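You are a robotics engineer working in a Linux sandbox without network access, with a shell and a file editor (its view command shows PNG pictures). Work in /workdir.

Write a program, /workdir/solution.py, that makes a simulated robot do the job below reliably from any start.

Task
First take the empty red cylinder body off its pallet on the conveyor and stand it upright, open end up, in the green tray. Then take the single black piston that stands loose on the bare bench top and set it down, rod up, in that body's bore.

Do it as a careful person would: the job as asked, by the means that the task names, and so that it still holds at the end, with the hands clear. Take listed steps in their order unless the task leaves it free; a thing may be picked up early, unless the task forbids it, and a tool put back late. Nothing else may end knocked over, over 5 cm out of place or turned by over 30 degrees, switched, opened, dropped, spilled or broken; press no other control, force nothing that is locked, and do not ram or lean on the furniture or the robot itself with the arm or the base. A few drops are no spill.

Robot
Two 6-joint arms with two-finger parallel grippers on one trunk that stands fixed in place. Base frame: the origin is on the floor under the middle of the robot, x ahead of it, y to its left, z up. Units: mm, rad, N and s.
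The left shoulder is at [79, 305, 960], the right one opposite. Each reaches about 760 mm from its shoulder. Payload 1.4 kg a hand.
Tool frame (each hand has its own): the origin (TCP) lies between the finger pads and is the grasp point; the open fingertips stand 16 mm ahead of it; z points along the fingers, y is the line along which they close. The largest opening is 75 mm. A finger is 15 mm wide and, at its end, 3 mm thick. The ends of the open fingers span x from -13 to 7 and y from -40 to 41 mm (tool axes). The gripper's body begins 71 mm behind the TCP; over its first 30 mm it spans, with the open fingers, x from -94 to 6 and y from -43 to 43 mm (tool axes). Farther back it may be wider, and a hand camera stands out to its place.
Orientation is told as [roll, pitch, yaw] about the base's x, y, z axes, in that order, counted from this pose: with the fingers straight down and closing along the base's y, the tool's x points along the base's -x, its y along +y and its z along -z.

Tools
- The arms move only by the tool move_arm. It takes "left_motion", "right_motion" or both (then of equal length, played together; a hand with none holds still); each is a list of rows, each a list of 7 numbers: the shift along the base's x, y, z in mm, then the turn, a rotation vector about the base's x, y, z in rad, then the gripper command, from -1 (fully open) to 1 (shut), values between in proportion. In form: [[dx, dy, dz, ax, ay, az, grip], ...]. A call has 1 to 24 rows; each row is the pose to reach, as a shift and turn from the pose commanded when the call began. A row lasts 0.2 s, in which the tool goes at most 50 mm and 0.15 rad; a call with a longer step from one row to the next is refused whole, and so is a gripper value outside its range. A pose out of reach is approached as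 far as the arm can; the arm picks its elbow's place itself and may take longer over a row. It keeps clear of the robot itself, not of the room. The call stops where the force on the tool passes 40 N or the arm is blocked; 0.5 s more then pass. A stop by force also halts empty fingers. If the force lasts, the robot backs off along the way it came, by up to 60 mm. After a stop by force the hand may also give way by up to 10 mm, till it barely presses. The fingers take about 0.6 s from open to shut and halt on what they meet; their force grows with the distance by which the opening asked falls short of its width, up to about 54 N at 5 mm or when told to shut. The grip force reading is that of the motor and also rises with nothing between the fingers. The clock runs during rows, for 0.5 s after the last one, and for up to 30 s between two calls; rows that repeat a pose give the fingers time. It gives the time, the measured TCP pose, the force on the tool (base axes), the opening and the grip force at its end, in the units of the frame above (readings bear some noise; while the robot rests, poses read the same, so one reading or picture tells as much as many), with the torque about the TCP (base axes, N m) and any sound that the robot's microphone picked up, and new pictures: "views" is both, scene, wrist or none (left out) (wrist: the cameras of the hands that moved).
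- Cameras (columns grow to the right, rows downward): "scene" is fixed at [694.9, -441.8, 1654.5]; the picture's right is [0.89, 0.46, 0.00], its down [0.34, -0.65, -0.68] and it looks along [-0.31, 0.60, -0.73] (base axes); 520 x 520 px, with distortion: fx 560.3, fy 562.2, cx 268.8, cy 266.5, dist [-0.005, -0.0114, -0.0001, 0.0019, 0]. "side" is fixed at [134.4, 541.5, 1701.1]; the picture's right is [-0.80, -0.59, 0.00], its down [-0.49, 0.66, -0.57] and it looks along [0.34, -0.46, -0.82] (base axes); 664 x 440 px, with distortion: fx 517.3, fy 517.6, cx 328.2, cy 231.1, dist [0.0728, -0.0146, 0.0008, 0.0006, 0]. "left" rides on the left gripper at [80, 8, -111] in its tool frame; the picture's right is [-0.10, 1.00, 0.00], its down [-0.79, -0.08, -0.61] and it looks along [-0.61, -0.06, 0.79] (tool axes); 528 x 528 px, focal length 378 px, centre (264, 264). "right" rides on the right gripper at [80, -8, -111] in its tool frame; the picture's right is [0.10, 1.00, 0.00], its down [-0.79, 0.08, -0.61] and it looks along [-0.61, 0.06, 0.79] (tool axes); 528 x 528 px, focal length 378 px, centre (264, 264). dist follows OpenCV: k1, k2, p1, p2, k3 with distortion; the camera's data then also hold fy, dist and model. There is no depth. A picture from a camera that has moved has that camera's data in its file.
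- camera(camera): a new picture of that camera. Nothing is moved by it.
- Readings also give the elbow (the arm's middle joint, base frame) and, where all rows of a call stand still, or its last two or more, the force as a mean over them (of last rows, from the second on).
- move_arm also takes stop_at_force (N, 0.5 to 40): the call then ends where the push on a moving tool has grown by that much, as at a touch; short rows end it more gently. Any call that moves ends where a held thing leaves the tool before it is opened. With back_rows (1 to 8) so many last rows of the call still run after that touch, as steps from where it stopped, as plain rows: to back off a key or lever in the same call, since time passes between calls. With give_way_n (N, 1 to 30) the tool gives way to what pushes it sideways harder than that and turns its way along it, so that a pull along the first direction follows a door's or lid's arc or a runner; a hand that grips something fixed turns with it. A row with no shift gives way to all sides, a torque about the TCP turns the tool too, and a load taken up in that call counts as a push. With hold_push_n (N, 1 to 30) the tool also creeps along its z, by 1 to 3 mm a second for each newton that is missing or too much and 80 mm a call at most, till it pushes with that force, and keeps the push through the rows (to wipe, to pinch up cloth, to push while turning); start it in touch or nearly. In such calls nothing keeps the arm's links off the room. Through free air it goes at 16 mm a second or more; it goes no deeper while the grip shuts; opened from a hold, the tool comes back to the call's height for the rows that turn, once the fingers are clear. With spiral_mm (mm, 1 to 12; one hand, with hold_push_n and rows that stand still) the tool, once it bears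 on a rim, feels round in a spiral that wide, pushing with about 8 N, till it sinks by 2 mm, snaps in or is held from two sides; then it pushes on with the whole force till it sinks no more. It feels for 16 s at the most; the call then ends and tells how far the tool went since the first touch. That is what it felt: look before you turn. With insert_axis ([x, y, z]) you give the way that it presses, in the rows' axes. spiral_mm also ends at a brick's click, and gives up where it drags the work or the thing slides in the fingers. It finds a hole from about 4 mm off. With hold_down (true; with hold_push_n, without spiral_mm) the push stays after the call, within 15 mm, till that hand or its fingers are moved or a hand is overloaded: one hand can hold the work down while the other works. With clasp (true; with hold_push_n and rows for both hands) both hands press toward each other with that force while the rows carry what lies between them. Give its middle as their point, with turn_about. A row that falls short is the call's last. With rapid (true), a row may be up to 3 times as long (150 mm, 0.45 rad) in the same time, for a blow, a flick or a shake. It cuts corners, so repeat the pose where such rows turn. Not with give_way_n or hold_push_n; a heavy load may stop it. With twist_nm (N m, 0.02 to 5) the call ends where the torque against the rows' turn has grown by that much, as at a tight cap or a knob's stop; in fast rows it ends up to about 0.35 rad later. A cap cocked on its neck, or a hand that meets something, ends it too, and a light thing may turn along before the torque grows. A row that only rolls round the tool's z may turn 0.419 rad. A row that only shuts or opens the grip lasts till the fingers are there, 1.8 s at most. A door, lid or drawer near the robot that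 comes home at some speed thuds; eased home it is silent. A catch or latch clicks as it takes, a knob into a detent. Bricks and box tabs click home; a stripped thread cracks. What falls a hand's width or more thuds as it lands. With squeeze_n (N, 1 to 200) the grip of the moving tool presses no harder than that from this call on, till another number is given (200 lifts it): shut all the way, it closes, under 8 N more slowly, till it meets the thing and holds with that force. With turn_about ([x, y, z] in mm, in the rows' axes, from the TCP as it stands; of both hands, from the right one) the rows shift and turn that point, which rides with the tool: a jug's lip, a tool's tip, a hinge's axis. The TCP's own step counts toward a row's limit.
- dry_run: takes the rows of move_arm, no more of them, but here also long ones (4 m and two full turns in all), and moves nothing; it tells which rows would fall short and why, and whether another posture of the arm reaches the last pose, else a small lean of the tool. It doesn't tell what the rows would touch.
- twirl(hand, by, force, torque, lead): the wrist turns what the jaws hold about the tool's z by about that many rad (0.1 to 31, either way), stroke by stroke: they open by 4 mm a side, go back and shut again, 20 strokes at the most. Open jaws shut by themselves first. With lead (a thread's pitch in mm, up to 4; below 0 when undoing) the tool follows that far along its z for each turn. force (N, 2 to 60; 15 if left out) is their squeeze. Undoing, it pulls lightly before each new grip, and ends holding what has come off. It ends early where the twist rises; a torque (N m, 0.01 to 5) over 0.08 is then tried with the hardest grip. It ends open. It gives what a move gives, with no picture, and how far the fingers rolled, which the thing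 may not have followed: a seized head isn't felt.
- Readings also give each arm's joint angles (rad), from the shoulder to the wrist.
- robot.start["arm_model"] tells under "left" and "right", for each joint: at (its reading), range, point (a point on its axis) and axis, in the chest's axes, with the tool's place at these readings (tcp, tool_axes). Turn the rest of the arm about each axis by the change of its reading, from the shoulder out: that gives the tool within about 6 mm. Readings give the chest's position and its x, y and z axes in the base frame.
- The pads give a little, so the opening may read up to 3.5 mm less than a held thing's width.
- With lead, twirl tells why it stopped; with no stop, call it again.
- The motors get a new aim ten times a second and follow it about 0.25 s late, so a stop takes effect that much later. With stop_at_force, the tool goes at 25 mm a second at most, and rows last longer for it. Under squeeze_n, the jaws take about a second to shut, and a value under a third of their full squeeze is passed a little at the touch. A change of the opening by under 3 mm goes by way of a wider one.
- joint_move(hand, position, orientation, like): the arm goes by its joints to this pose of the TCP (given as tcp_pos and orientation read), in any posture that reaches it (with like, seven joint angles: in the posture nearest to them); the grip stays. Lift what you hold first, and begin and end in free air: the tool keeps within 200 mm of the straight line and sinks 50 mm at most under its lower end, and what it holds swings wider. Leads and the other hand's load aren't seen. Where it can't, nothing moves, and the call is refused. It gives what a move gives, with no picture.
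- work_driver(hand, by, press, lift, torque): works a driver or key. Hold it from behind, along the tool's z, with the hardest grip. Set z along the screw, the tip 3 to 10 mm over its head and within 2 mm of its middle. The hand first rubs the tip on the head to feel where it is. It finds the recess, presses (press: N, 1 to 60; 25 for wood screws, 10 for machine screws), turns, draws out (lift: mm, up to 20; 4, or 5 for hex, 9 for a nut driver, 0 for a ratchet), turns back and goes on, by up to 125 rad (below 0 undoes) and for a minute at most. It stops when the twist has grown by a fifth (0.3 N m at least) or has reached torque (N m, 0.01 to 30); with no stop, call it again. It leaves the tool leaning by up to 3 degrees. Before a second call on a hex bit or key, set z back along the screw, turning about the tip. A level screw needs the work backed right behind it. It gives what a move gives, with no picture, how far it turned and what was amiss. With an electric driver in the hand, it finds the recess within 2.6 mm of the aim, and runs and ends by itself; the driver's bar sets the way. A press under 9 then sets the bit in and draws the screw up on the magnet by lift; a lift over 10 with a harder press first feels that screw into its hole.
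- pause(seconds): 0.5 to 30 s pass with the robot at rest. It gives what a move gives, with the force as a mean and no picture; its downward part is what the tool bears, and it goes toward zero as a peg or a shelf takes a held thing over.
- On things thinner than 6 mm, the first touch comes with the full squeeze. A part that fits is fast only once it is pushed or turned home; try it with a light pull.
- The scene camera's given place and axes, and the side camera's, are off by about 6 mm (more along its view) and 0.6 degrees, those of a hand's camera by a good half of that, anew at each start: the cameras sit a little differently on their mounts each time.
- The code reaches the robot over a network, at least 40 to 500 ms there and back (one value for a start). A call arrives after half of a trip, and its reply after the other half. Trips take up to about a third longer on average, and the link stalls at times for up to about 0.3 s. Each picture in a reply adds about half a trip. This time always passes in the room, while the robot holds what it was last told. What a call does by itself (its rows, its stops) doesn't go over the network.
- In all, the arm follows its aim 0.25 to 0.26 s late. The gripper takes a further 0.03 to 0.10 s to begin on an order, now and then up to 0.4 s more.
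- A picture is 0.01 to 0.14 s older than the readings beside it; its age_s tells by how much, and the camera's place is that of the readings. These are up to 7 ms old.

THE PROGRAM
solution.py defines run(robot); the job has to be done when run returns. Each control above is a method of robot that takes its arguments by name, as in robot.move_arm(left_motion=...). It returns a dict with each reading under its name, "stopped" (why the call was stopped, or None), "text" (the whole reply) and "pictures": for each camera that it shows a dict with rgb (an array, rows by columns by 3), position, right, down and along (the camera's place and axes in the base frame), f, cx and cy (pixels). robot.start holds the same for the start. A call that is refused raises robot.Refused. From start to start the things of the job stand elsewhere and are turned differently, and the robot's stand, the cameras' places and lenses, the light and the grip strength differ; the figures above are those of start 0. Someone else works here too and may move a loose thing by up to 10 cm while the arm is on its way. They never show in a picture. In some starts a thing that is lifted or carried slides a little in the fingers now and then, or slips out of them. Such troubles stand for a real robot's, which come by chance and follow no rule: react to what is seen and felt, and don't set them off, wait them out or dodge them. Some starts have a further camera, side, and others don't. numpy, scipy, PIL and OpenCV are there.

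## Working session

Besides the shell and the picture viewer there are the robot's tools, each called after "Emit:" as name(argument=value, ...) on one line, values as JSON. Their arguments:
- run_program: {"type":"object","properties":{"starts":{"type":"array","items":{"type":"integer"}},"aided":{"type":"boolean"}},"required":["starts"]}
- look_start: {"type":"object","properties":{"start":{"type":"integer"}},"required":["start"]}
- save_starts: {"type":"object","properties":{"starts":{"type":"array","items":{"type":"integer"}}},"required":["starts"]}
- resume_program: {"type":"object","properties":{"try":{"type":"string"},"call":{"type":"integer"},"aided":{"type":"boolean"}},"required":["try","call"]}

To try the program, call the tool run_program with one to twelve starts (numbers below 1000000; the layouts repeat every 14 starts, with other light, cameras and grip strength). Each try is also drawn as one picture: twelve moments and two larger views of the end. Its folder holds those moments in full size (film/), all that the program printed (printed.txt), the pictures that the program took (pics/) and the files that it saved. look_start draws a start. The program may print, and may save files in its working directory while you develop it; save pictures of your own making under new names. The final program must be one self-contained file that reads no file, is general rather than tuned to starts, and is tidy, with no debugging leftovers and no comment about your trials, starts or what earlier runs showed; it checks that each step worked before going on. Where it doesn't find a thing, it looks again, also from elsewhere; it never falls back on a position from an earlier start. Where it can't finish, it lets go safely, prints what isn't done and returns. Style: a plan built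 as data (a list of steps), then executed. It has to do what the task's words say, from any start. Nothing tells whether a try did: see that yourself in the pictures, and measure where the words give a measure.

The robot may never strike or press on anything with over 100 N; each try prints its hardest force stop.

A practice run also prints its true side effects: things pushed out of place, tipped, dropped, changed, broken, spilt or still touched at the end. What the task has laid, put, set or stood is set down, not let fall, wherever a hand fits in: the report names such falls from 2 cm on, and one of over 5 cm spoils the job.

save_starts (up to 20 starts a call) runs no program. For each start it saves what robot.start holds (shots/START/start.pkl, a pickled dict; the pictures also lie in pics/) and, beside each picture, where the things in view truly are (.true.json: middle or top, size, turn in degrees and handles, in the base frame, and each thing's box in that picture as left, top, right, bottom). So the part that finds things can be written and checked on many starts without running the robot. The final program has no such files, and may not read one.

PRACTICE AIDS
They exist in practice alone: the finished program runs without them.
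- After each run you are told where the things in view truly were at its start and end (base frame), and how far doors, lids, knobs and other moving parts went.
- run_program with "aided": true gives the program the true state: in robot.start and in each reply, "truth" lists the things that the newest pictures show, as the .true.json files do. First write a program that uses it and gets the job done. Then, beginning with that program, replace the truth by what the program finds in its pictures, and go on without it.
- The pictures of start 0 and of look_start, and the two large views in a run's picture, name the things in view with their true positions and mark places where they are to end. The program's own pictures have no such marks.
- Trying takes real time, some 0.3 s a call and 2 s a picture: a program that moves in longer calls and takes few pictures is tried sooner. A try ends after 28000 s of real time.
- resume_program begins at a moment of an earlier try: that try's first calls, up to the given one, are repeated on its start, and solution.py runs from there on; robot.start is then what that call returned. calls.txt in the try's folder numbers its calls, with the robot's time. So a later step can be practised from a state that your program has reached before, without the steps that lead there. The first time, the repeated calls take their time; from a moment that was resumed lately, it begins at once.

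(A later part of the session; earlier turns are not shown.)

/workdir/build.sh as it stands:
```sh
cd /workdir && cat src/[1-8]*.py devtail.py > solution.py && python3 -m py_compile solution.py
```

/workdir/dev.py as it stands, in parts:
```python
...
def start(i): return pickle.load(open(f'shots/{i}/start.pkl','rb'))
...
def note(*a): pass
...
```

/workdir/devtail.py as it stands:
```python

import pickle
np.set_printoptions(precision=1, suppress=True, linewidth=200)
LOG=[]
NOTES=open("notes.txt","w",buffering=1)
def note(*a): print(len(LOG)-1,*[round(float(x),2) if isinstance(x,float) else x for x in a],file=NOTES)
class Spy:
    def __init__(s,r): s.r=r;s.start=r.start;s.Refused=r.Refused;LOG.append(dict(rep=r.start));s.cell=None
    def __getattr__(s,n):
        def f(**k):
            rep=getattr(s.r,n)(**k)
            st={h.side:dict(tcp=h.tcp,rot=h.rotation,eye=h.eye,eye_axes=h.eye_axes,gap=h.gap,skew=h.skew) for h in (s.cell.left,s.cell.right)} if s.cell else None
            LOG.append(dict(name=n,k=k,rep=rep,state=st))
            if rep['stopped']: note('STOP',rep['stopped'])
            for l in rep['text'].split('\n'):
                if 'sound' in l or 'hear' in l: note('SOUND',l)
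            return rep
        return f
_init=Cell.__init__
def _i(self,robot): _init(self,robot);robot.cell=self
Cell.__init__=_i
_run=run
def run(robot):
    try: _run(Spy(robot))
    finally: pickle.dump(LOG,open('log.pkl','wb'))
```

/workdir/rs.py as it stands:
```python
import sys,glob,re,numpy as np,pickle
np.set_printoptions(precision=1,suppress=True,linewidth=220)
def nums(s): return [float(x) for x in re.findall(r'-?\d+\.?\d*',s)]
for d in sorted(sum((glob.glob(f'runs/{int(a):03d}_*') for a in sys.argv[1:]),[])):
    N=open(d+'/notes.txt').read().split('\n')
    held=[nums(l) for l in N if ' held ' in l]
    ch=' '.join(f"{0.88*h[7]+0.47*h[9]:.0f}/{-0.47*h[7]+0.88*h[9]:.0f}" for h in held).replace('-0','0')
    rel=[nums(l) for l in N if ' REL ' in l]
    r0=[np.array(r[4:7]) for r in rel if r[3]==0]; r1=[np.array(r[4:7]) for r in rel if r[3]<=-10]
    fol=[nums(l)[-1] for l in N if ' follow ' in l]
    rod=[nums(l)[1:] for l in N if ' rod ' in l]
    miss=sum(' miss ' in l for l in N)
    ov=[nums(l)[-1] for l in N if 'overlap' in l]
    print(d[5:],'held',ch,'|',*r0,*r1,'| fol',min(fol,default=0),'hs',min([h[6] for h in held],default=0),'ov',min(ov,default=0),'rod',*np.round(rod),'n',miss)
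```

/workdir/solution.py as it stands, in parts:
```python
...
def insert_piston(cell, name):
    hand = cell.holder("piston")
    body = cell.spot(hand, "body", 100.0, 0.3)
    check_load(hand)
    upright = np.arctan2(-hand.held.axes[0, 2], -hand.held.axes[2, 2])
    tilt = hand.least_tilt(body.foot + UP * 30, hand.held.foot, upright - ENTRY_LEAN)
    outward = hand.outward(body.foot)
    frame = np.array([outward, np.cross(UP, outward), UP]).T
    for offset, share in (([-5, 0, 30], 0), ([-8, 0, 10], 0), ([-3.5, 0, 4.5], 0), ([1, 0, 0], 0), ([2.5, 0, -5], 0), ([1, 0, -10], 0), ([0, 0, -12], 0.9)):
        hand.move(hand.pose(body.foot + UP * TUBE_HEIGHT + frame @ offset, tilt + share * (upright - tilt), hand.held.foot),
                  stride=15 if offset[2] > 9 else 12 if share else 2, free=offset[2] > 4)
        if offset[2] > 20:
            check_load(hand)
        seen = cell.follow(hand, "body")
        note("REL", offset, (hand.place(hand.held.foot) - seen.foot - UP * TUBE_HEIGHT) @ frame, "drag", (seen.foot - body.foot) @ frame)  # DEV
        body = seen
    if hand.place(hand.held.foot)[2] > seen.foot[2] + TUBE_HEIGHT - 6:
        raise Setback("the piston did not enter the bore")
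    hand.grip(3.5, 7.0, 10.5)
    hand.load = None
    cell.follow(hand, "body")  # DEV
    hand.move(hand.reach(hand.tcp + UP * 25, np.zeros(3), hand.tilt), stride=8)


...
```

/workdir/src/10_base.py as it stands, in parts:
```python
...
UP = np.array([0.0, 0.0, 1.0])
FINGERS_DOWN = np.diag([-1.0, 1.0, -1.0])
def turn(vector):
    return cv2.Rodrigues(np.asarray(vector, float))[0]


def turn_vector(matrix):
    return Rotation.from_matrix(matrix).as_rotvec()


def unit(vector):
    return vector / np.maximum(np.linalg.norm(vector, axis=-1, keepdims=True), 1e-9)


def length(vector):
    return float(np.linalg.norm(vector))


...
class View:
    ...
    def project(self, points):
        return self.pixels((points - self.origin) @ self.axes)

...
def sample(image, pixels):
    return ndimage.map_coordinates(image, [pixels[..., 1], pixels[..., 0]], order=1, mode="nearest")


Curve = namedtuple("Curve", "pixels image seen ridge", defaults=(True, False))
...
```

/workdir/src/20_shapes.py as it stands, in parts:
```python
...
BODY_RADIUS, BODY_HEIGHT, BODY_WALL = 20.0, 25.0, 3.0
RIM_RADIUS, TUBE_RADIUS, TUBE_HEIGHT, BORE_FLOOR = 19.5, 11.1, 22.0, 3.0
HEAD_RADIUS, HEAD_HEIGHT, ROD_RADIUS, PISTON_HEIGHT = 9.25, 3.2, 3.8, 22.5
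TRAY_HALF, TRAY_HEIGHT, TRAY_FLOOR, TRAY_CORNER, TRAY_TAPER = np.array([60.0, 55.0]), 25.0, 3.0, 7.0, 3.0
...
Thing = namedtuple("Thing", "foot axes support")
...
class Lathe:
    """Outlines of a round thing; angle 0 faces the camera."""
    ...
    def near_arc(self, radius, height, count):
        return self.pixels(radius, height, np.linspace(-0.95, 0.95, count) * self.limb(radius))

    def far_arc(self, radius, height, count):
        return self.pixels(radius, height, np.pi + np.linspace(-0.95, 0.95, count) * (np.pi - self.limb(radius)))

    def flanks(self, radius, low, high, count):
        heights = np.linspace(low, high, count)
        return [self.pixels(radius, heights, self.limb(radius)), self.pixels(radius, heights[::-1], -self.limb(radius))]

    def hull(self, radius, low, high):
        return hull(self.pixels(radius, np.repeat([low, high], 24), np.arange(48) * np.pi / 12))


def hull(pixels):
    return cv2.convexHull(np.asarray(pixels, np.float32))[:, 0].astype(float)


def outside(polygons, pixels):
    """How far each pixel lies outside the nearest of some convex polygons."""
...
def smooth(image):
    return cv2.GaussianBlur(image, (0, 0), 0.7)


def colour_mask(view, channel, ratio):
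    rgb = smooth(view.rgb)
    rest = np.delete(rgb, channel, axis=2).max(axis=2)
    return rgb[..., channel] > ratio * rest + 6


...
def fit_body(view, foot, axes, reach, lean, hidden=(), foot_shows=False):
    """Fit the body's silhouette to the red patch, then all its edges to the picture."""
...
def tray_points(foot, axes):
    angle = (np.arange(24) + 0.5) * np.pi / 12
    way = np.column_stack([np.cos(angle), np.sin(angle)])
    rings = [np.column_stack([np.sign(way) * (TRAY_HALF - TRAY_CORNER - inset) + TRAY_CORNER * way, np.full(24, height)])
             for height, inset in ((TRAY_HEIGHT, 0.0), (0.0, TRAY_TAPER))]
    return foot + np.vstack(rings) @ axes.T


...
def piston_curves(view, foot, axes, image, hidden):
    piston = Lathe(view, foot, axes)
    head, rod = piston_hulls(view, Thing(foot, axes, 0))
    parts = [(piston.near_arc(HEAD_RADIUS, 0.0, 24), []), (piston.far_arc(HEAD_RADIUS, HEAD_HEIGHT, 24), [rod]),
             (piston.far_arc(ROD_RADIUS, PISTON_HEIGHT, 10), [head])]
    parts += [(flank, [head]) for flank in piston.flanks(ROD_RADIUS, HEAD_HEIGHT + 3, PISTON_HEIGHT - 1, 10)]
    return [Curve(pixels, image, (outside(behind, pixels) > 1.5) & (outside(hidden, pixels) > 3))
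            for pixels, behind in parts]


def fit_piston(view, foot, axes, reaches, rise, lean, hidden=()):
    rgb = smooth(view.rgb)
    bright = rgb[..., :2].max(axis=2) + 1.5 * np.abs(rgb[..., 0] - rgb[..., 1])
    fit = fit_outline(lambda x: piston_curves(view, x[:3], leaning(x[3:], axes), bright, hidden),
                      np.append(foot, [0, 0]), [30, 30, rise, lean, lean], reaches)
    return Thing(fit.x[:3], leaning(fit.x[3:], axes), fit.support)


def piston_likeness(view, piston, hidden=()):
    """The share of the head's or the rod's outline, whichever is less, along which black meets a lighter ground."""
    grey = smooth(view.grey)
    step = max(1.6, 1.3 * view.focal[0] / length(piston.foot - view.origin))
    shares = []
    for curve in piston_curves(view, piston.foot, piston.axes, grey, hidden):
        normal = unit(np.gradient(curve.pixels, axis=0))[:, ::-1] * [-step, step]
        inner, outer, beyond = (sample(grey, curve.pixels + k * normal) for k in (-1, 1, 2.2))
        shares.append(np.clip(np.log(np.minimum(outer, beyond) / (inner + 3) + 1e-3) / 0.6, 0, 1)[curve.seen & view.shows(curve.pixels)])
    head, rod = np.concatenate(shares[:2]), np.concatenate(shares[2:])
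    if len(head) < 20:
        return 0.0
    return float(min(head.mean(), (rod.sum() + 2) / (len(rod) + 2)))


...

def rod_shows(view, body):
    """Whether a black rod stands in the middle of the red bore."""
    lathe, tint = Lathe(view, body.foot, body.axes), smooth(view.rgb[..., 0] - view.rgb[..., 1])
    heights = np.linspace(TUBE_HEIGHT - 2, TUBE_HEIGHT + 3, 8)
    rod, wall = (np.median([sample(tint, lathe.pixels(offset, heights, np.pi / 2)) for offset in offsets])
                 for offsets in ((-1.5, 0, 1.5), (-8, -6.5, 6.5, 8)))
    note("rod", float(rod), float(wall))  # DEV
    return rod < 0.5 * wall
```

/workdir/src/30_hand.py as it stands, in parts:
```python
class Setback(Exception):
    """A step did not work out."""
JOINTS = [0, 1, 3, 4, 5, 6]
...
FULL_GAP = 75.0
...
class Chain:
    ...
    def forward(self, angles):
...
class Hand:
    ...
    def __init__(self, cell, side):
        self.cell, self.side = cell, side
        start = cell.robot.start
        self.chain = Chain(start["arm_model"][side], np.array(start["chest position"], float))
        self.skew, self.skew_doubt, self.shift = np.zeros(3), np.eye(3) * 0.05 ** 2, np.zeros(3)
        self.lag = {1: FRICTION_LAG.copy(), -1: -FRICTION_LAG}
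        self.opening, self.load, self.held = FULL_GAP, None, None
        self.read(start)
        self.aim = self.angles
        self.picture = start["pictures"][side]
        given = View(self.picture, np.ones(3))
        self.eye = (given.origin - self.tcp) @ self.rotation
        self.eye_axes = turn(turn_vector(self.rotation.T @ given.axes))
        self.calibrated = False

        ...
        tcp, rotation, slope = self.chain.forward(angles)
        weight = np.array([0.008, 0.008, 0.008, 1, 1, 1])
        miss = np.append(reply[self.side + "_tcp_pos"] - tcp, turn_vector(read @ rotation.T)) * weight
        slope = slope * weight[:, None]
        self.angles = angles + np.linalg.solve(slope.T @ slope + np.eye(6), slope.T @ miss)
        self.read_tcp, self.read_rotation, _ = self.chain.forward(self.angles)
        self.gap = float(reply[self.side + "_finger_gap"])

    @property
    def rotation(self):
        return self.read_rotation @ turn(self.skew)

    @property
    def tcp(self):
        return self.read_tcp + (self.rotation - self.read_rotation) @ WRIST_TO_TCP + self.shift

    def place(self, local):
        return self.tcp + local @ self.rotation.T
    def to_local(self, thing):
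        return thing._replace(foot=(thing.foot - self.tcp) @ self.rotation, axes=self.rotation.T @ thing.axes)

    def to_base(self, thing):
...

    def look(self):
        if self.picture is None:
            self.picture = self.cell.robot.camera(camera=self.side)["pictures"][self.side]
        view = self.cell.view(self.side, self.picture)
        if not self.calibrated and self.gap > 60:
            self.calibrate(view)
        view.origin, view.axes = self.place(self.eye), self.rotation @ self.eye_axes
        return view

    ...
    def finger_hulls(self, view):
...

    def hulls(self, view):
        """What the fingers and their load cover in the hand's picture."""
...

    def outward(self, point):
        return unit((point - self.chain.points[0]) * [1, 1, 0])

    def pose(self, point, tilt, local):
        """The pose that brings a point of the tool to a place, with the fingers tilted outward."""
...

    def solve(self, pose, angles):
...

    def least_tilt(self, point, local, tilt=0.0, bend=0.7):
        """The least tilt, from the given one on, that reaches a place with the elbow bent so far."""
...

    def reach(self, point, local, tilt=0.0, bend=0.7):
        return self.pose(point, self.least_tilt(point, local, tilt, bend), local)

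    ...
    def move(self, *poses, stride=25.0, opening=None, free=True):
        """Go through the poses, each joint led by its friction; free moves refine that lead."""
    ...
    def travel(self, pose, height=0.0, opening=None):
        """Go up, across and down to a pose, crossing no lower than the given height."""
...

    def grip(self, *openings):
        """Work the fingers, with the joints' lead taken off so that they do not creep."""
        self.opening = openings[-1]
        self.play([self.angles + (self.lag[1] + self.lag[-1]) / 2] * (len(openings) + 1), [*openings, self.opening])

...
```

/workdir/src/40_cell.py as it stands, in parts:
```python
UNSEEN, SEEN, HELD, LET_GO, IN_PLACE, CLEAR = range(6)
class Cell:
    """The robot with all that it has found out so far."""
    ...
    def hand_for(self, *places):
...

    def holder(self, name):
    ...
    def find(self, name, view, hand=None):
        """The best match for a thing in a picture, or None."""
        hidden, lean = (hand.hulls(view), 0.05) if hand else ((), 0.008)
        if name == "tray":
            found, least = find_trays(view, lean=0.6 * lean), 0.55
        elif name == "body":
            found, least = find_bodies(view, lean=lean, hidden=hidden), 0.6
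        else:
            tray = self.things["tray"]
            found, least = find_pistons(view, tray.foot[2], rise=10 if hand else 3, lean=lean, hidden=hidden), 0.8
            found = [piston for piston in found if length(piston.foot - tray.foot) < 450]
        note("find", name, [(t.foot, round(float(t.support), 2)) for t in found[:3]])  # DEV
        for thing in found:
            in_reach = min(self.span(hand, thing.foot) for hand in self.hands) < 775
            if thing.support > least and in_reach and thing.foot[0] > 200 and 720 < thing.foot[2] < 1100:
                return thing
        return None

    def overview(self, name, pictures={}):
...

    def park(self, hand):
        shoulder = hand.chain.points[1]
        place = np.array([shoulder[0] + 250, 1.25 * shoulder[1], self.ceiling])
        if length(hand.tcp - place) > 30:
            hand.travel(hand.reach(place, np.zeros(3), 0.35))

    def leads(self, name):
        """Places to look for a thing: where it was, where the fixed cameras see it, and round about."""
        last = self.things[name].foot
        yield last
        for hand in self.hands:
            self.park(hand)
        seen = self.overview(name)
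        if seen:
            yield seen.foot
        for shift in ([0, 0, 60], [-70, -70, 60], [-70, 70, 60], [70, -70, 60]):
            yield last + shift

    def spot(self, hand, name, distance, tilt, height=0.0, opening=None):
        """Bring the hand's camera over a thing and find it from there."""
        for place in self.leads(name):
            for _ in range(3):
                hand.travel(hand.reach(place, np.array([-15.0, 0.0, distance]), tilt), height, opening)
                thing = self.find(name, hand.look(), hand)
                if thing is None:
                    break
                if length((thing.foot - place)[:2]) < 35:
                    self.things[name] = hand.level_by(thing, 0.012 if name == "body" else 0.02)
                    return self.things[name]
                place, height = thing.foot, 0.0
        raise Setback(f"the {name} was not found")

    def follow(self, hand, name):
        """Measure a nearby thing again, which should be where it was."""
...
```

```bash
cd /workdir && python3 - <<'EOF'
p='src/30_hand.py';s=open(p).read()
a=s.index('        self.opening, self.load');b=s.index('    @property\n    def rotation')
s=s[:a]+'''        self.opening, self.swing, self.load, self.held = FULL_GAP, 0.0, None, None
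        self.read(start)
        self.aim = self.angles
        self.picture = start["pictures"][side]
        given = cell.view(side, self.picture)
        self.given_mount = (given.origin - self.tcp) @ self.rotation, turn(turn_vector(self.rotation.T @ given.axes))
        self.eye, self.eye_axes = self.given_mount
        self.calibrated = False
        self.look()

    def read(self, reply):
        rotation = Rotation.from_euler("xyz", reply[self.side + "_orientation"]).as_matrix() @ FINGERS_DOWN
        self.blend(np.array(reply[self.side + "_joint angles"], float)[JOINTS], reply[self.side + "_tcp_pos"], rotation)
        self.gap = float(reply[self.side + "_finger_gap"])

    def blend(self, angles, read_tcp, read_rotation):
        """Refine coarse joint angles by the finer reading of the tool's pose."""
        tcp, rotation, slope = self.chain.forward(angles)
        weight = np.array([0.008, 0.008, 0.008, 1, 1, 1])
        miss = np.append(read_tcp - tcp, turn_vector(read_rotation @ rotation.T)) * weight
        slope = slope * weight[:, None]
        self.angles = angles + np.linalg.solve(slope.T @ slope + np.eye(6), slope.T @ miss)
        self.read_tcp, self.read_rotation, _ = self.chain.forward(self.angles)

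'''+s[b:]
s=s.replace('''        if self.picture is None:
            self.picture = self.cell.robot.camera(camera=self.side)["pictures"][self.side]
        view = self.cell.view(self.side, self.picture)
''','''        stale = self.picture is None
        if stale:
            self.picture = self.cell.robot.camera(camera=self.side)["pictures"][self.side]
        view = self.cell.view(self.side, self.picture)
        if stale:
            rotation = view.axes @ self.given_mount[1].T
            self.blend(self.angles, view.origin - rotation @ self.given_mount[0], rotation)
''')
s=s.replace('''        return unit((point - self.chain.points[0]) * [1, 1, 0])
''','''        """The way that the hand faces at a place: away from its shoulder, but for its swing."""
        return turn(UP * self.swing) @ unit((point - self.chain.points[0]) * [1, 1, 0])
''')
s=s.replace('''    def reach(self, point''','''    def working_tilt(self, point, local, least, most):
        """A tilt for fine work: a bent elbow is steadier, but much tilt brings the camera low."""
        stretched = self.least_tilt(point, local, least, 0.55)
        return stretched if stretched > most else min(self.least_tilt(point, local, stretched, 0.85), most)

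    def reach(self, point''')
s=s.replace('''    def grip(self, *openings''','''    def rise(self, height, stride=10.0):
        self.move(self.reach(self.tcp + UP * height, np.zeros(3), self.tilt, 0.36), stride=stride)

    def grip(self, *openings''')
open(p,'w').write(s)

p='src/20_shapes.py';s=open(p).read()
s=s.replace('''    parts = [(piston.near_arc(HEAD_RADIUS, 0.0, 24), []), (piston.far_arc(HEAD_RADIUS, HEAD_HEIGHT, 24), [rod]),
             (piston.far_arc(ROD_RADIUS, PISTON_HEIGHT, 10), [head])]
    parts += [(flank, [head]) for flank in piston.flanks(ROD_RADIUS, HEAD_HEIGHT + 3, PISTON_HEIGHT - 1, 10)]
    return [Curve(pixels, image, (outside(behind, pixels) > 1.5) & (outside(hidden, pixels) > 3))
            for pixels, behind in parts]
''','''    parts = [(piston.near_arc(HEAD_RADIUS, 0.0, 24), [], True),
             (piston.far_arc(HEAD_RADIUS, HEAD_HEIGHT, 24), [rod], piston.eye_height > 0.3 * piston.eye_range)]
    parts += [(flank, [], True) for flank in piston.flanks(HEAD_RADIUS, 0.3, HEAD_HEIGHT - 0.3, 3)]
    parts += [(piston.far_arc(ROD_RADIUS, PISTON_HEIGHT, 10), [head], True)]
    parts += [(flank, [head], True) for flank in piston.flanks(ROD_RADIUS, HEAD_HEIGHT + 3, PISTON_HEIGHT - 1, 10)]
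    return [Curve(pixels, image, shows & (outside(behind, pixels) > 1.5) & (outside(hidden, pixels) > 3))
            for pixels, behind, shows in parts]
''')
s=s.replace("shares[:2]), np.concatenate(shares[2:])","shares[:4]), np.concatenate(shares[4:])")
a=s.index('def rod_shows')
s=s[:a]+'''def piston_is_seated(view, body):
    """Whether a black rod ends in the middle of the body's mouth, with red beside it and beyond it."""
    lathe, tint = Lathe(view, body.foot, body.axes), smooth(view.rgb[..., 0] - view.rgb[..., 1])
    rod, beside, beyond = (np.median([sample(tint, lathe.pixels(offset, BODY_HEIGHT + rise + np.arange(5), np.pi / 2))
                                      for offset in offsets])
                           for offsets, rise in (((-1.5, 0, 1.5), -4), ((-8, -6.5, 6.5, 8), -4), ((-1.5, 0, 1.5), 10)))
    note("rod", float(rod), float(beside), float(beyond))  # DEV
    return min(beside, beyond) > 2 * max(rod, 4)
'''
open(p,'w').write(s)

p='src/40_cell.py';s=open(p).read()
s=s.replace("hidden=hidden), 0.6","hidden=hidden), 0.7 if hand else 0.6").replace("hidden=hidden), 0.8","hidden=hidden), 0.78 if hand else 0.85")
s=s.replace('''    def park(self, hand):
        shoulder = hand.chain.points[1]
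        place = np.array([shoulder[0] + 250, 1.25 * shoulder[1], self.ceiling])
        if length(hand.tcp - place) > 30:
            hand.travel(hand.reach(place, np.zeros(3), 0.35))
''','''    def park(self, but=None):
        for hand in self.hands:
            shoulder = hand.chain.points[1]
            place = np.array([shoulder[0] + 250, 1.25 * shoulder[1], self.ceiling])
            if hand is not but and length(hand.tcp - place) > 30:
                hand.swing = 0.0
                hand.travel(hand.reach(place, np.zeros(3), 0.35))
''')
s=s.replace('''        last = self.things[name].foot
        yield last
        for hand in self.hands:
            self.park(hand)
        seen = self.overview(name)
        if seen:
            yield seen.foot
        for shift in ([0, 0, 60], [-70, -70, 60], [-70, 70, 60], [70, -70, 60]):
            yield last + shift
''','''        last = self.things[name].foot
        yield last
        yield last + [-30, 0, 90]
        self.park()
        seen = self.overview(name)
        if seen:
            yield seen.foot
        for shift in ([-80, -80, 120], [-80, 80, 120], [50, -80, 120]):
            yield last + shift
''')
s=s.replace('''        for place in self.leads(name):
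''','''        hand.swing = 0.0
        for place in self.leads(name):
''')
open(p,'w').write(s)
EOF
cat > src/50_steps.py <<'EOF'


# How each part is held: the tool's point that goes to its axis, how high up, and the fingers' gaps.
Grip = namedtuple("Grip", "pinch height approach closing gaps opening")
GRIPS = {"body": Grip(np.array([0.0, 0.0, 7.0]), 18.5, FULL_GAP, (50, 44, 0), (34.0, 42.0), (38, 42, 46, 56)),
         "piston": Grip(np.array([0.0, 0.0, 12.0]), 14.5, 30.0, (18, 14, 10, 0), (3.5, 9.0), (3.5, 7.0, 10.5))}
FINGER_TOE = np.array([6.3, 0.0, 15.0])
ENTRY_LEAN = 0.38


def survey(cell, name):
    thing = cell.overview(name, cell.robot.start["pictures"])
    if thing is None:
        cell.park()
        thing = cell.overview(name)
    if thing is None:
        raise Setback(f"the {name} was not found")
    cell.things[name] = thing


def has_load(hand):
    low, high = GRIPS[hand.load].gaps
    return low < hand.gap < high


def check_load(hand):
    """Make sure that the load is still held, and see how it now sits in the fingers."""
    if not has_load(hand):
        raise Setback(f"the {hand.load} is not in the fingers")
    view, held = hand.look(), hand.to_base(hand.held)
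    for reach in (6, 24):
        if hand.load == "body":
            seen = fit_body(view, held.foot, held.axes, 2 * reach, 0.1, hand.finger_hulls(view), True)
        else:
            seen = fit_piston(view, held.foot, held.axes, [reach, reach / 2, 3, 2, 2], 3, 0.04, hand.finger_hulls(view))
        seen = hand.to_local(seen)
        note("held", seen.foot, np.degrees(np.arcsin(seen.axes[:2, 2])), seen.support, "change", seen.foot - hand.held.foot)  # DEV
        if seen.support > (0.6 if hand.load == "body" else 0.78):
            hand.held = seen
            return


def upright_tilt(hand):
    """The tilt of the hand at which its load stands upright."""
    return float(np.arctan2(-hand.held.axes[0, 2], -hand.held.axes[2, 2]))


def over_tray(points, tray, margin):
    offset = (points - tray.foot) @ tray.axes
    return np.all(np.abs(offset[..., :2]) < TRAY_HALF + margin, axis=-1)


def choose_approach(cell, hand, name, least, most):
    """Swing the hand so that the tray is clear of the fingers, the camera and its line of sight; give the tilt."""
    grip, foot, tray, options = GRIPS[name], cell.things[name].foot, cell.things["tray"], []
    for swing in (0.0, 0.3, -0.3, 0.6, -0.6, 0.9, -0.9):
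        hand.swing = swing
        try:
            tilt = hand.working_tilt(foot + UP * grip.height, grip.pinch, least, most)
        except Setback:
            continue
        tcp, rotation = hand.pose(foot + UP * grip.height, tilt, grip.pinch)
        eye, wide = tcp + rotation @ hand.eye, rotation[:, 1] * grip.approach / 2
        points = np.vstack([np.linspace(foot, eye, 12), np.linspace(tcp - wide, tcp + wide, 6)])
        camera = eye - UP * 25 + np.outer([-1, 0, 1], 12 * rotation[:, 1])
        faults = [np.sum(over_tray(part, tray, 10) & (part[:, 2] < min(foot[2], tray.foot[2]) + 28)) for part in (points, camera)]
        options.append((faults[0] + 3 * faults[1] + 30 * max(tilt - most, 0) + abs(swing), swing, tilt))
        if options[-1][0] < 0.3:
            break
    if not options:
        raise Setback(f"the {name} is out of reach")
    note("approach", np.round(min(options), 2).tolist())  # DEV
    _, hand.swing, tilt = min(options)
    return tilt


def pick_up(cell, hand, name, tilt):
    """Bring the open fingers round a standing thing, shut them and lift it."""
    grip, thing = GRIPS[name], cell.things[name]
    for up in (28, 12, 0, 0, 0, 0, 0, 0):
        place = thing.foot + UP * (grip.height + up) - hand.outward(thing.foot) * 0.6 * up
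        hand.move(hand.reach(place, grip.pinch, tilt, 0.5), stride=12)
        thing = cell.follow(hand, name)
        miss = hand.place(grip.pinch) - thing.foot - UP * grip.height
        note("miss", miss)  # DEV
        if np.abs(miss).max() < 2.3:
            break
    else:
        raise Setback(f"the fingers did not settle round the {name}")
    hand.load, hand.held = name, hand.to_local(thing)
    hand.grip(*grip.closing)
    hand.held = hand.to_local(thing)
    hand.held.foot[1] = 0.0
    if not has_load(hand):
        raise Setback(f"the fingers missed the {name}")
    hand.rise(15, stride=5)
    check_load(hand)


def set_down(hand, place, check=lambda: None):
    """Lower the load till it is felt to stand, let go and draw back."""
    for up in (70, 30, 8):
        check_load(hand)
        tilt = hand.least_tilt(place + UP * 10, hand.held.foot, min(upright_tilt(hand), 0.8), 0.55)
        goal = place + UP * BODY_RADIUS * np.sin(abs(upright_tilt(hand) - tilt))
        hand.move(hand.reach(goal + UP * up, hand.held.foot, tilt, 0.4), stride=15)
        check()
    for down in range(0, 40, 4):
        hand.move(hand.reach(goal - UP * down, hand.held.foot, tilt, 0.4), stride=4, free=False)
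        if hand.place(hand.held.foot)[2] > goal[2] - down + 4.5:
            break
    else:
        raise Setback(f"the {hand.load} was not felt to stand")
    hand.cell.things[hand.load] = hand.to_base(hand.held)
    hand.look()  # DEV
    hand.grip(*GRIPS[hand.load].opening)
    hand.look()  # DEV
    hand.load = None
    hand.rise(50)


def take_body(cell, name):
    hand = cell.hand_for(cell.things[name].foot, cell.things["tray"].foot)
    cell.park(but=hand)
    body = cell.spot(hand, name, 125.0, 0.4, cell.ceiling, GRIPS[name].approach)
    on_pallet = body.foot[2] > cell.things["tray"].foot[2] + 150
    pick_up(cell, hand, name, choose_approach(cell, hand, name, 0.45, 1.0 if on_pallet else 0.8))


def place_body(cell, name):
    hand = cell.holder(name)
    tray = cell.spot(hand, "tray", 190.0, 0.25, cell.ceiling)
    set_down(hand, tray.foot + UP * TRAY_FLOOR, lambda: cell.check_tray(hand))


def take_piston(cell, name):
    body = cell.things["body"]
    hand = cell.hand_for(cell.things[name].foot, body.foot)
    cell.park(but=hand)
    cell.spot(hand, name, 125.0, 0.2, opening=GRIPS[name].approach)
    entry_tilt = hand.least_tilt(body.foot + UP * 50, GRIPS[name].pinch, 0.15, 0.9)
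    pick_up(cell, hand, name, choose_approach(cell, hand, name, min(entry_tilt + ENTRY_LEAN, 0.78), 0.78))


def steer_piston(cell, hand, offset, lean, stride):
    """Take the piston's foot to an offset (outward, left, up) from the bore's mouth; give the offset seen."""
    mouth = cell.things["body"].foot + UP * TUBE_HEIGHT
    outward = hand.outward(mouth)
    frame = np.array([outward, np.cross(UP, outward), UP])
    tilt = hand.least_tilt(mouth, hand.held.foot, np.clip(upright_tilt(hand) - lean, 0.05, 0.75))
    hand.move(hand.reach(mouth + offset @ frame, hand.held.foot, tilt, 0.5), stride=stride, free=offset[2] > 4)
    seen = frame @ (hand.place(hand.held.foot) - cell.follow(hand, "body").foot - UP * TUBE_HEIGHT)
    seen = frame @ (hand.place(hand.held.foot) - cell.things["body"].foot - UP * TUBE_HEIGHT)
    note("REL", np.round(offset).tolist(), seen, "drag", frame @ (cell.things["body"].foot + UP * TUBE_HEIGHT - mouth))  # DEV
    return seen


def insert_piston(cell, name):
    """Slip the leaning head in edge first, along the camera's line of sight, then stand it up and let go."""
    hand = cell.holder(name)
    cell.spot(hand, "body", 100.0, 0.3)
    steer_piston(cell, hand, (-5, 0, 30), ENTRY_LEAN, 15)
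    check_load(hand)
    for _ in range(4):
        steer_piston(cell, hand, (-8, 0, 10), ENTRY_LEAN, 10)
        out, left, up = steer_piston(cell, hand, (-3.5, 0, 5), ENTRY_LEAN, 2)
        if abs(left) < 1.3 and abs(out + up - 1.5) < 2.5:
            break
    steer_piston(cell, hand, (1, 0, 0), ENTRY_LEAN, 2)
    if steer_piston(cell, hand, (2.5, 0, -6), ENTRY_LEAN, 2)[2] > -5:
        if steer_piston(cell, hand, (1, 0, -9), ENTRY_LEAN, 2)[2] > -3:
            raise Setback("the piston caught on the rim")
    # The fingertips stay above the bore, where they would wedge as they open.
    depth = (FINGER_TOE - hand.held.foot) @ hand.held.axes[:, 2] - 1.5
    if steer_piston(cell, hand, (0, 0, -max(depth, 6.5)), 0.05, 12)[2] > -3.5:
        raise Setback("the piston did not enter the bore")
    note("depth", float(depth))  # DEV
    for _ in range(3):
        body = cell.things["body"]
        hand.grip(*GRIPS[name].opening)
        hand.load = None
        hand.rise(9, stride=4)
        if cell.follow(hand, "body").foot[2] < body.foot[2] + 4:
            hand.rise(25)
            return
        hand.rise(-7, stride=4)
        hand.grip(0)
        hand.rise(4, stride=2)
        cell.follow(hand, "body")
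    raise Setback("the fingers did not come free of the body")


def inspect(cell, name):
    """See from above that the body stands in the tray and, once it is due, the piston in the body."""
    hand = min(cell.hands, key=lambda hand: length(hand.tcp - cell.things["body"].foot))
    cell.stage["body"] = SEEN
    body = cell.spot(hand, "body", 170.0, 0.25)
    tray = cell.things["tray"] = cell.find("tray", hand.look(), hand) or cell.things["tray"]
    note("in tray", (body.foot - tray.foot) @ tray.axes)  # DEV
    if not over_tray(body.foot, tray, -8) or abs(body.foot[2] - tray.foot[2]) > 25:
        raise Setback("the body does not stand in the tray")
    cell.stage["body"] = IN_PLACE
    if name == "piston" and not piston_is_seated(hand.look(), body):
        cell.stage[name] = SEEN
        raise Setback("the piston is not in the bore")


def clear_hands(cell, name):
    cell.park()


def back_off(cell):
    """After a setback: note what was lost, and lift the hands off the work."""
    for hand in cell.hands:
        name = hand.load
        if name:
            hand.grip(0)
            cell.stage[name] = HELD if has_load(hand) else LET_GO
        if name and not has_load(hand):
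            below = np.append(hand.place(hand.held.foot)[:2], cell.things["tray"].foot[2])
            if length((below - cell.things[name].foot)[:2]) > 40:
                cell.things[name] = Thing(below, np.eye(3), 0.0)
            hand.load = None
            hand.grip(min(hand.gap + 8, FULL_GAP))
        if hand.tcp[2] < cell.ceiling - 20:
            hand.rise(45)


def let_go(cell):
    """Put whatever is held back where it came from, and draw the hands clear."""
    for hand in cell.hands:
        if hand.load:
            place = cell.things[hand.load].foot
            hand.travel(hand.reach(place + UP * 70, hand.held.foot, 0.3, 0.5), cell.ceiling)
            set_down(hand, place)
    cell.park()


Step = namedtuple("Step", "goal action thing stage")
PLAN = [
    Step("find the green tray", survey, "tray", SEEN),
    Step("find the red body", survey, "body", SEEN),
    Step("take the body", take_body, "body", HELD),
    Step("stand the body in the tray", place_body, "body", LET_GO),
    Step("see the body stand in the tray", inspect, "body", IN_PLACE),
    Step("find the loose piston", survey, "piston", SEEN),
    Step("take the piston", take_piston, "piston", HELD),
    Step("set the piston into the bore", insert_piston, "piston", LET_GO),
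    Step("see the piston stand in the bore", inspect, "piston", IN_PLACE),
    Step("draw the hands clear", clear_hands, "piston", CLEAR),
]
MAX_SETBACKS = 6


def attempt(goal, action, cell, *arguments):
    note("STEP", goal)  # DEV
    try:
        action(cell, *arguments)
        return True
    except (Setback, cell.robot.Refused) as trouble:
        print(f"Could not {goal}: {trouble}.")
        note("SETBACK", trouble)  # DEV
        return False


def run(robot):
    """Always do the first step of the plan whose result does not hold yet."""
    cell, setbacks, due = Cell(robot), 0, PLAN
    while due and setbacks < MAX_SETBACKS:
        step = due[0]
        if attempt(step.goal, step.action, cell, step.thing):
            cell.stage[step.thing] = step.stage
        else:
            setbacks += 1
            attempt("back off", back_off, cell)
        due = [step for step in PLAN if cell.stage[step.thing] < step.stage]
    if due:
        attempt("let go", let_go, cell)
        print("Not done: " + "; ".join(step.goal for step in due) + ".")
    else:
        print("Done.")
EOF
cat >> src/40_cell.py <<'EOF'

    def check_tray(self, hand):
        """From close by the tray outgrows the picture, so only see that its green is where it should be."""
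        view, tray = hand.look(), self.things["tray"]
        grid = np.argwhere(np.ones(np.array(view.grey.shape) // 6))[:, ::-1] * 6
        grid = grid[outside(hand.hulls(view), grid) > 4]
        green = colour_mask(view, 1, 1.05)[grid[:, 1], grid[:, 0]]
        expected = outside([hull(view.project(tray_points(tray.foot, tray.axes)))], grid) < 0
        note("tray overlap", np.sum(green & expected) / np.sum(green | expected))  # DEV
        if np.sum(green & expected) < 0.6 * np.sum(green | expected):
            raise Setback("the tray is no longer where it was")
EOF
python3 - <<'EOF'
p='/workdir/src/50_steps.py';s=open(p).read()
s=s.replace('''    seen = frame @ (hand.place(hand.held.foot) - cell.follow(hand, "body").foot - UP * TUBE_HEIGHT)
''','''    cell.follow(hand, "body")
''')
open(p,'w').write(s)
p='/workdir/rs.py';s=open(p).read()
s=s.replace("r1=[np.array(r[4:7]) for r in rel if r[3]<=-10]","r1=[np.array(r[4:7]) for r in rel[-1:]]+[nums(l)[-1] for l in N if ' depth ' in l]")
s=s.replace("'n',miss)","'n',miss,len(rel),'sw',*[nums(l)[2] for l in N if 'approach' in l and nums(l)[2]])")
open(p,'w').write(s)
EOF
sh build.sh
```

```text
(no output)
```

Emit:
run_program(starts=[100,105,200,201,202,203,204,205,206,207,208,210])

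```text
start 100: the program ran to its end; ended at 89 s after 64 calls; force stops 0; side effects: none; picture: runs/013_start100/film.png
truly, at the start (base frame, mm): wide-bore cylinder body middle [681.0, 118.0, 972.0], turned 10.0 degrees; good tray top [417.0, -106.0, 793.0], turned 19.0 degrees; wide piston middle [469.0, -215.0, 801.0], turned 33.0 degrees; pallet body bore top [681.0, 118.0, 962.0], turned -90.0 degrees; parts tray middle [417.0, -106.0, 802.0], turned 19.0 degrees; fallen cylinder cap middle [716.0, -312.0, 795.0], turned -70.0 degrees
truly, at the end (base frame, mm): wide-bore cylinder body middle [418.0, -106.0, 806.0], turned -24.0 degrees; good tray top [418.0, -107.0, 793.0], turned 19.0 degrees; wide piston middle [418.0, -106.0, 808.0], turned 50.0 degrees; pallet body bore top [418.0, -106.0, 797.0], turned -124.0 degrees; parts tray middle [418.0, -107.0, 802.0], turned 19.0 degrees
truly, parts that move: right clamp knob turns from 0 (shut) to 90 (open) degrees: 0 at the start, 0 to 0 on the way, 0 at the end
Done.

start 105: the program ran to its end; ended at 100 s after 72 calls; force stops 0; side effects: none; picture: runs/013_start105/film.png
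truly, at the start (base frame, mm): wide-bore cylinder body middle [539.0, 282.0, 972.0], turned 55.0 degrees; good tray top [503.0, -105.0, 793.0], turned -65.0 degrees; wide piston middle [674.0, -202.0, 801.0], turned 103.0 degrees; pallet body bore top [539.0, 282.0, 962.0], turned -45.0 degrees; parts tray middle [503.0, -105.0, 802.0], turned -65.0 degrees; workpiece pallet middle [555.0, 343.0, 947.0], turned -45.0 degrees; workpiece pallet middle [677.0, 465.0, 947.0], turned -45.0 degrees
truly, at the end (base frame, mm): wide-bore cylinder body middle [502.0, -103.0, 806.0], turned 15.0 degrees; good tray top [503.0, -105.0, 793.0], turned -65.0 degrees; wide piston middle [502.0, -102.0, 808.0], turned 129.0 degrees; pallet body bore top [502.0, -103.0, 797.0], turned -85.0 degrees; workpiece pallet middle [555.0, 343.0, 947.0], turned -45.0 degrees; workpiece pallet middle [677.0, 465.0, 947.0], turned -45.0 degrees; parts tray middle [503.0, -105.0, 802.0], turned -65.0 degrees
truly, parts that move: left clamp knob turns from 0 (shut) to 90 (open) degrees: 0 at the start, 0 to 0 on the way, 0 at the end
Could not take the piston: the piston is no longer where it was.
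Done.

start 200: the program ran to its end; ended at 93 s after 66 calls; force stops 0; side effects: none; picture: runs/013_start200/film.png
truly, at the start (base frame, mm): wide-bore cylinder body middle [681.0, 218.0, 972.0], turned 10.0 degrees; good tray top [488.0, 45.0, 793.0], turned -170.0 degrees; wide piston middle [474.0, -201.0, 801.0], turned 155.0 degrees; pallet body bore top [681.0, 218.0, 962.0], turned -90.0 degrees; fallen cylinder cap middle [716.0, -212.0, 795.0], turned -70.0 degrees; parts tray middle [488.0, 45.0, 802.0], turned -170.0 degrees; workpiece pallet middle [734.0, 250.0, 947.0], turned -90.0 degrees
truly, at the end (base frame, mm): wide-bore cylinder body middle [486.0, 36.0, 806.0], turned -13.0 degrees; good tray top [490.0, 44.0, 793.0], turned -170.0 degrees; wide piston middle [486.0, 36.0, 808.0], turned 177.0 degrees; pallet body bore top [486.0, 36.0, 797.0], turned -113.0 degrees; cap feed button middle [590.0, -645.0, 840.0], slid to -0.0 (shut 0.0, open 4.0); workpiece pallet middle [734.0, 250.0, 947.0], turned -90.0 degrees
truly, parts that move: right clamp knob turns from 0 (shut) to 90 (open) degrees: 0 at the start, 0 to 0 on the way, 0 at the end; cap feed button slides from 0 (shut) to 4 (open) mm: -0 at the start, -0 to -0 on the way, -0 at the end; left clamp knob turns from 0 (shut) to 90 (open) degrees: 0 at the start, 0 to 0 on the way, 0 at the end; spring shuttle slides from 0 (shut) to 69 (open) mm: 0 at the start, 0 to 0 on the way, 0 at the end
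Done.

start 201: the program ran to its end; ended at 110 s after 66 calls; force stops 0; side effects: none; picture: runs/013_start201/film.png
truly, at the start (base frame, mm): wide-bore cylinder body middle [731.0, 68.0, 972.0], turned 10.0 degrees; good tray top [398.0, -161.0, 793.0], turned -18.0 degrees; wide piston middle [550.0, -206.0, 801.0], turned 85.0 degrees; pallet body bore top [731.0, 68.0, 962.0], turned -90.0 degrees; parts tray middle [398.0, -161.0, 802.0], turned -18.0 degrees; fallen cylinder cap middle [766.0, -362.0, 795.0], turned -70.0 degrees; workpiece pallet middle [784.0, 100.0, 947.0], turned -90.0 degrees
truly, at the end (base frame, mm): wide-bore cylinder body middle [406.0, -175.0, 806.0], turned -18.0 degrees; good tray top [398.0, -162.0, 793.0], turned -19.0 degrees; wide piston middle [405.0, -174.0, 808.0], turned 105.0 degrees; pallet body bore top [406.0, -175.0, 797.0], turned -118.0 degrees; parts tray middle [398.0, -162.0, 802.0], turned -19.0 degrees
truly, parts that move: station cabinet left door turns from 0 (shut) to 88 (open) degrees: 0 at the start, 0 to 0 on the way, 0 at the end
Done.

start 202: the program ran to its end; ended at 115 s after 82 calls; force stops 0; side effects: none; picture: runs/013_start202/film.png
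truly, at the start (base frame, mm): wide-bore cylinder body middle [681.0, 218.0, 972.0], turned 10.0 degrees; good tray top [442.0, -86.0, 793.0], turned 13.0 degrees; wide piston middle [405.0, -185.0, 801.0], turned 47.0 degrees; pallet body bore top [681.0, 218.0, 962.0], turned -90.0 degrees; parts tray middle [442.0, -86.0, 802.0], turned 13.0 degrees; fallen cylinder cap middle [716.0, -212.0, 795.0], turned -70.0 degrees; workpiece pallet middle [734.0, 250.0, 947.0], turned -90.0 degrees; spring feed button middle [590.0, -697.0, 840.0], slid to -0.0 (shut 0.0, open 4.0)
truly, at the end (base frame, mm): wide-bore cylinder body middle [447.0, -88.0, 806.0], turned -28.0 degrees; good tray top [442.0, -86.0, 793.0], turned 13.0 degrees; wide piston middle [447.0, -88.0, 808.0], turned 44.0 degrees; pallet body bore top [447.0, -88.0, 797.0], turned -128.0 degrees; parts tray middle [442.0, -86.0, 802.0], turned 13.0 degrees; cap feed button middle [590.0, -645.0, 840.0], slid to -0.0 (shut 0.0, open 4.0); workpiece pallet middle [734.0, 250.0, 947.0], turned -90.0 degrees
truly, parts that move: spring feed button slides from 0 (shut) to 4 (open) mm: -0 at the start, -0 to -0 on the way, -0 at the end; right clamp knob turns from 0 (shut) to 90 (open) degrees: 0 at the start, 0 to 0 on the way, 0 at the end; cap feed button slides from 0 (shut) to 4 (open) mm: -0 at the start, -0 to -0 on the way, -0 at the end
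Could not take the piston: the piston is no longer where it was.
Done.

start 203: the program ran to its end; ended at 106 s after 64 calls; force stops 0; side effects: none; picture: runs/013_start203/film.png
truly, at the start (base frame, mm): wide-bore cylinder body middle [539.0, 282.0, 972.0], turned 55.0 degrees; good tray top [503.0, -105.0, 793.0], turned -65.0 degrees; wide piston middle [674.0, -202.0, 801.0], turned 103.0 degrees; pallet body bore top [539.0, 282.0, 962.0], turned -45.0 degrees; parts tray middle [503.0, -105.0, 802.0], turned -65.0 degrees; workpiece pallet middle [555.0, 343.0, 947.0], turned -45.0 degrees; workpiece pallet middle [677.0, 465.0, 947.0], turned -45.0 degrees
truly, at the end (base frame, mm): wide-bore cylinder body middle [506.0, -102.0, 806.0], turned 9.0 degrees; good tray top [503.0, -105.0, 793.0], turned -65.0 degrees; wide piston middle [506.0, -102.0, 808.0], turned 118.0 degrees; pallet body bore top [506.0, -102.0, 797.0], turned -91.0 degrees; workpiece pallet middle [555.0, 343.0, 947.0], turned -45.0 degrees; workpiece pallet middle [677.0, 465.0, 947.0], turned -45.0 degrees; parts tray middle [503.0, -105.0, 802.0], turned -65.0 degrees
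truly, parts that move: left clamp knob turns from 0 (shut) to 90 (open) degrees: 0 at the start, 0 to 0 on the way, 0 at the end; right clamp knob turns from 0 (shut) to 90 (open) degrees: 0 at the start, 0 to 0 on the way, 0 at the end; spring shuttle slides from 0 (shut) to 69 (open) mm: 0 at the start, 0 to 0 on the way, 0 at the end
Done.

start 204: the program ran to its end; ended at 96 s after 64 calls; force stops 0; side effects: none; picture: runs/013_start204/film.png
truly, at the start (base frame, mm): wide-bore cylinder body middle [731.0, 68.0, 972.0], turned 10.0 degrees; good tray top [394.0, -185.0, 793.0], turned 37.0 degrees; wide piston middle [540.0, -216.0, 801.0], turned -49.0 degrees; pallet body bore top [731.0, 68.0, 962.0], turned -90.0 degrees; parts tray middle [394.0, -185.0, 802.0], turned 37.0 degrees; fallen cylinder cap middle [766.0, -362.0, 795.0], turned -70.0 degrees; workpiece pallet middle [784.0, 100.0, 947.0], turned -90.0 degrees
truly, at the end (base frame, mm): wide-bore cylinder body middle [394.0, -190.0, 806.0], turned -22.0 degrees; good tray top [394.0, -185.0, 793.0], turned 37.0 degrees; wide piston middle [393.0, -190.0, 808.0], turned -39.0 degrees; pallet body bore top [394.0, -190.0, 797.0], turned -122.0 degrees; parts tray middle [394.0, -185.0, 802.0], turned 37.0 degrees
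truly, parts that move: right clamp knob turns from 0 (shut) to 90 (open) degrees: 0 at the start, 0 to 0 on the way, 0 at the end; station cabinet left door turns from 0 (shut) to 88 (open) degrees: 0 at the start, 0 to 0 on the way, 0 at the end
Done.

start 205: the program ran to its end; ended at 85 s after 62 calls; force stops 0; side effects: none; picture: runs/013_start205/film.png
truly, at the start (base frame, mm): wide-bore cylinder body middle [539.0, 282.0, 972.0], turned 55.0 degrees; good tray top [493.0, -111.0, 793.0], turned 152.0 degrees; wide piston middle [634.0, -57.0, 801.0], turned -18.0 degrees; pallet body bore top [539.0, 282.0, 962.0], turned -45.0 degrees; parts tray middle [493.0, -111.0, 802.0], turned 152.0 degrees; workpiece pallet middle [555.0, 343.0, 947.0], turned -45.0 degrees; workpiece pallet middle [677.0, 465.0, 947.0], turned -45.0 degrees
truly, at the end (base frame, mm): wide-bore cylinder body middle [494.0, -106.0, 806.0], turned 14.0 degrees; good tray top [493.0, -111.0, 793.0], turned 152.0 degrees; wide piston middle [495.0, -106.0, 808.0], turned -21.0 degrees; pallet body bore top [494.0, -106.0, 797.0], turned -86.0 degrees; workpiece pallet middle [555.0, 343.0, 947.0], turned -45.0 degrees; workpiece pallet middle [677.0, 465.0, 947.0], turned -45.0 degrees; parts tray middle [493.0, -111.0, 802.0], turned 152.0 degrees
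truly, parts that move: station cabinet left door turns from 0 (shut) to 88 (open) degrees: 0 at the start, 0 to 0 on the way, 0 at the end
Done.

start 206: the program ran to its end; ended at 92 s after 68 calls; force stops 0; side effects: none; picture: runs/013_start206/film.png
truly, at the start (base frame, mm): wide-bore cylinder body middle [681.0, 168.0, 972.0], turned 10.0 degrees; good tray top [444.0, -69.0, 793.0], turned 96.0 degrees; wide piston middle [479.0, -162.0, 801.0], turned 99.0 degrees; pallet body bore top [681.0, 168.0, 962.0], turned -90.0 degrees; parts tray middle [444.0, -69.0, 802.0], turned 96.0 degrees; fallen cylinder cap middle [716.0, -262.0, 795.0], turned -70.0 degrees; workpiece pallet middle [734.0, 200.0, 947.0], turned -90.0 degrees; cap feed button middle [590.0, -695.0, 840.0], slid to -0.0 (shut 0.0, open 4.0)
truly, at the end (base frame, mm): wide-bore cylinder body middle [448.0, -67.0, 806.0], turned -23.0 degrees; good tray top [445.0, -70.0, 793.0], turned 96.0 degrees; wide piston middle [449.0, -67.0, 808.0], turned 106.0 degrees; pallet body bore top [448.0, -67.0, 797.0], turned -123.0 degrees; parts tray middle [445.0, -70.0, 802.0], turned 96.0 degrees
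truly, parts that move: cap feed button slides from 0 (shut) to 4 (open) mm: -0 at the start, -0 to -0 on the way, -0 at the end; right clamp knob turns from 0 (shut) to 90 (open) degrees: 0 at the start, 0 to 0 on the way, 0 at the end
Done.

start 207: the program ran to its end; ended at 104 s after 66 calls; force stops 0; side effects: none; picture: runs/013_start207/film.png
truly, at the start (base frame, mm): wide-bore cylinder body middle [681.0, 168.0, 972.0], turned 10.0 degrees; good tray top [359.0, -8.0, 793.0], turned -60.0 degrees; wide piston middle [468.0, -294.0, 801.0], turned 169.0 degrees; pallet body bore top [681.0, 168.0, 962.0], turned -90.0 degrees; parts tray middle [359.0, -8.0, 802.0], turned -60.0 degrees; fallen cylinder cap middle [716.0, -262.0, 795.0], turned -70.0 degrees; workpiece pallet middle [734.0, 200.0, 947.0], turned -90.0 degrees
truly, at the end (base frame, mm): wide-bore cylinder body middle [359.0, -3.0, 806.0], turned -24.0 degrees; good tray top [359.0, -8.0, 793.0], turned -61.0 degrees; wide piston middle [359.0, -4.0, 808.0], turned -148.0 degrees; pallet body bore top [359.0, -3.0, 797.0], turned -124.0 degrees; parts tray middle [359.0, -8.0, 802.0], turned -61.0 degrees
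truly, parts that move: left clamp knob turns from 0 (shut) to 90 (open) degrees: 0 at the start, 0 to 0 on the way, 0 at the end; right clamp knob turns from 0 (shut) to 90 (open) degrees: 0 at the start, 0 to 0 on the way, 0 at the end; belt switch turns from -50 (shut) to 50 (open) degrees: 0 at the start, 0 to 0 on the way, 0 at the end; spring shuttle slides from 0 (shut) to 69 (open) mm: 0 at the start, 0 to 0 on the way, 0 at the end
Done.

start 208: the program ran to its end; ended at 111 s after 78 calls; force stops 0; side effects: none; picture: runs/013_start208/film.png
truly, at the start (base frame, mm): wide-bore cylinder body middle [681.0, 68.0, 972.0], turned 10.0 degrees; good tray top [456.0, -101.0, 793.0], turned 129.0 degrees; wide piston middle [380.0, -215.0, 801.0], turned -168.0 degrees; pallet body bore top [681.0, 68.0, 962.0], turned -90.0 degrees; parts tray middle [456.0, -101.0, 802.0], turned 129.0 degrees; fallen cylinder cap middle [716.0, -362.0, 795.0], turned -70.0 degrees; workpiece pallet middle [734.0, 100.0, 947.0], turned -90.0 degrees
truly, at the end (base frame, mm): wide-bore cylinder body middle [451.0, -104.0, 806.0], turned -14.0 degrees; good tray top [457.0, -102.0, 793.0], turned 129.0 degrees; wide piston middle [450.0, -105.0, 808.0], turned -163.0 degrees; pallet body bore top [451.0, -104.0, 797.0], turned -114.0 degrees; parts tray middle [457.0, -102.0, 802.0], turned 129.0 degrees
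truly, parts that move: left clamp knob turns from 0 (shut) to 90 (open) degrees: 0 at the start, 0 to 0 on the way, 0 at the end; right clamp knob turns from 0 (shut) to 90 (open) degrees: 0 at the start, 0 to 0 on the way, 0 at the end
Could not take the piston: the piston is no longer where it was.
Done.

start 210: the program ran to its end; ended at 106 s after 79 calls; force stops 0; side effects: none; picture: runs/013_start210/film.png
truly, at the start (base frame, mm): wide-bore cylinder body middle [539.0, 282.0, 972.0], turned 55.0 degrees; good tray top [521.0, -29.0, 793.0], turned -17.0 degrees; wide piston middle [668.0, -56.0, 801.0], turned -121.0 degrees; pallet body bore top [539.0, 282.0, 962.0], turned -45.0 degrees; workpiece pallet middle [555.0, 343.0, 947.0], turned -45.0 degrees; parts tray middle [521.0, -29.0, 802.0], turned -17.0 degrees; workpiece pallet middle [677.0, 465.0, 947.0], turned -45.0 degrees
truly, at the end (base frame, mm): wide-bore cylinder body middle [524.0, -29.0, 806.0], turned 22.0 degrees; good tray top [521.0, -29.0, 793.0], turned -17.0 degrees; wide piston middle [525.0, -29.0, 808.0], turned -104.0 degrees; pallet body bore top [524.0, -29.0, 797.0], turned -78.0 degrees; workpiece pallet middle [555.0, 343.0, 947.0], turned -45.0 degrees; workpiece pallet middle [677.0, 465.0, 947.0], turned -45.0 degrees
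truly, parts that move: spring shuttle slides from 0 (shut) to 69 (open) mm: 0 at the start, 0 to 0 on the way, 0 at the end; right clamp knob turns from 0 (shut) to 90 (open) degrees: 0 at the start, 0 to 0 on the way, 0 at the end
Could not take the piston: the piston is no longer where it was.
Done.
```

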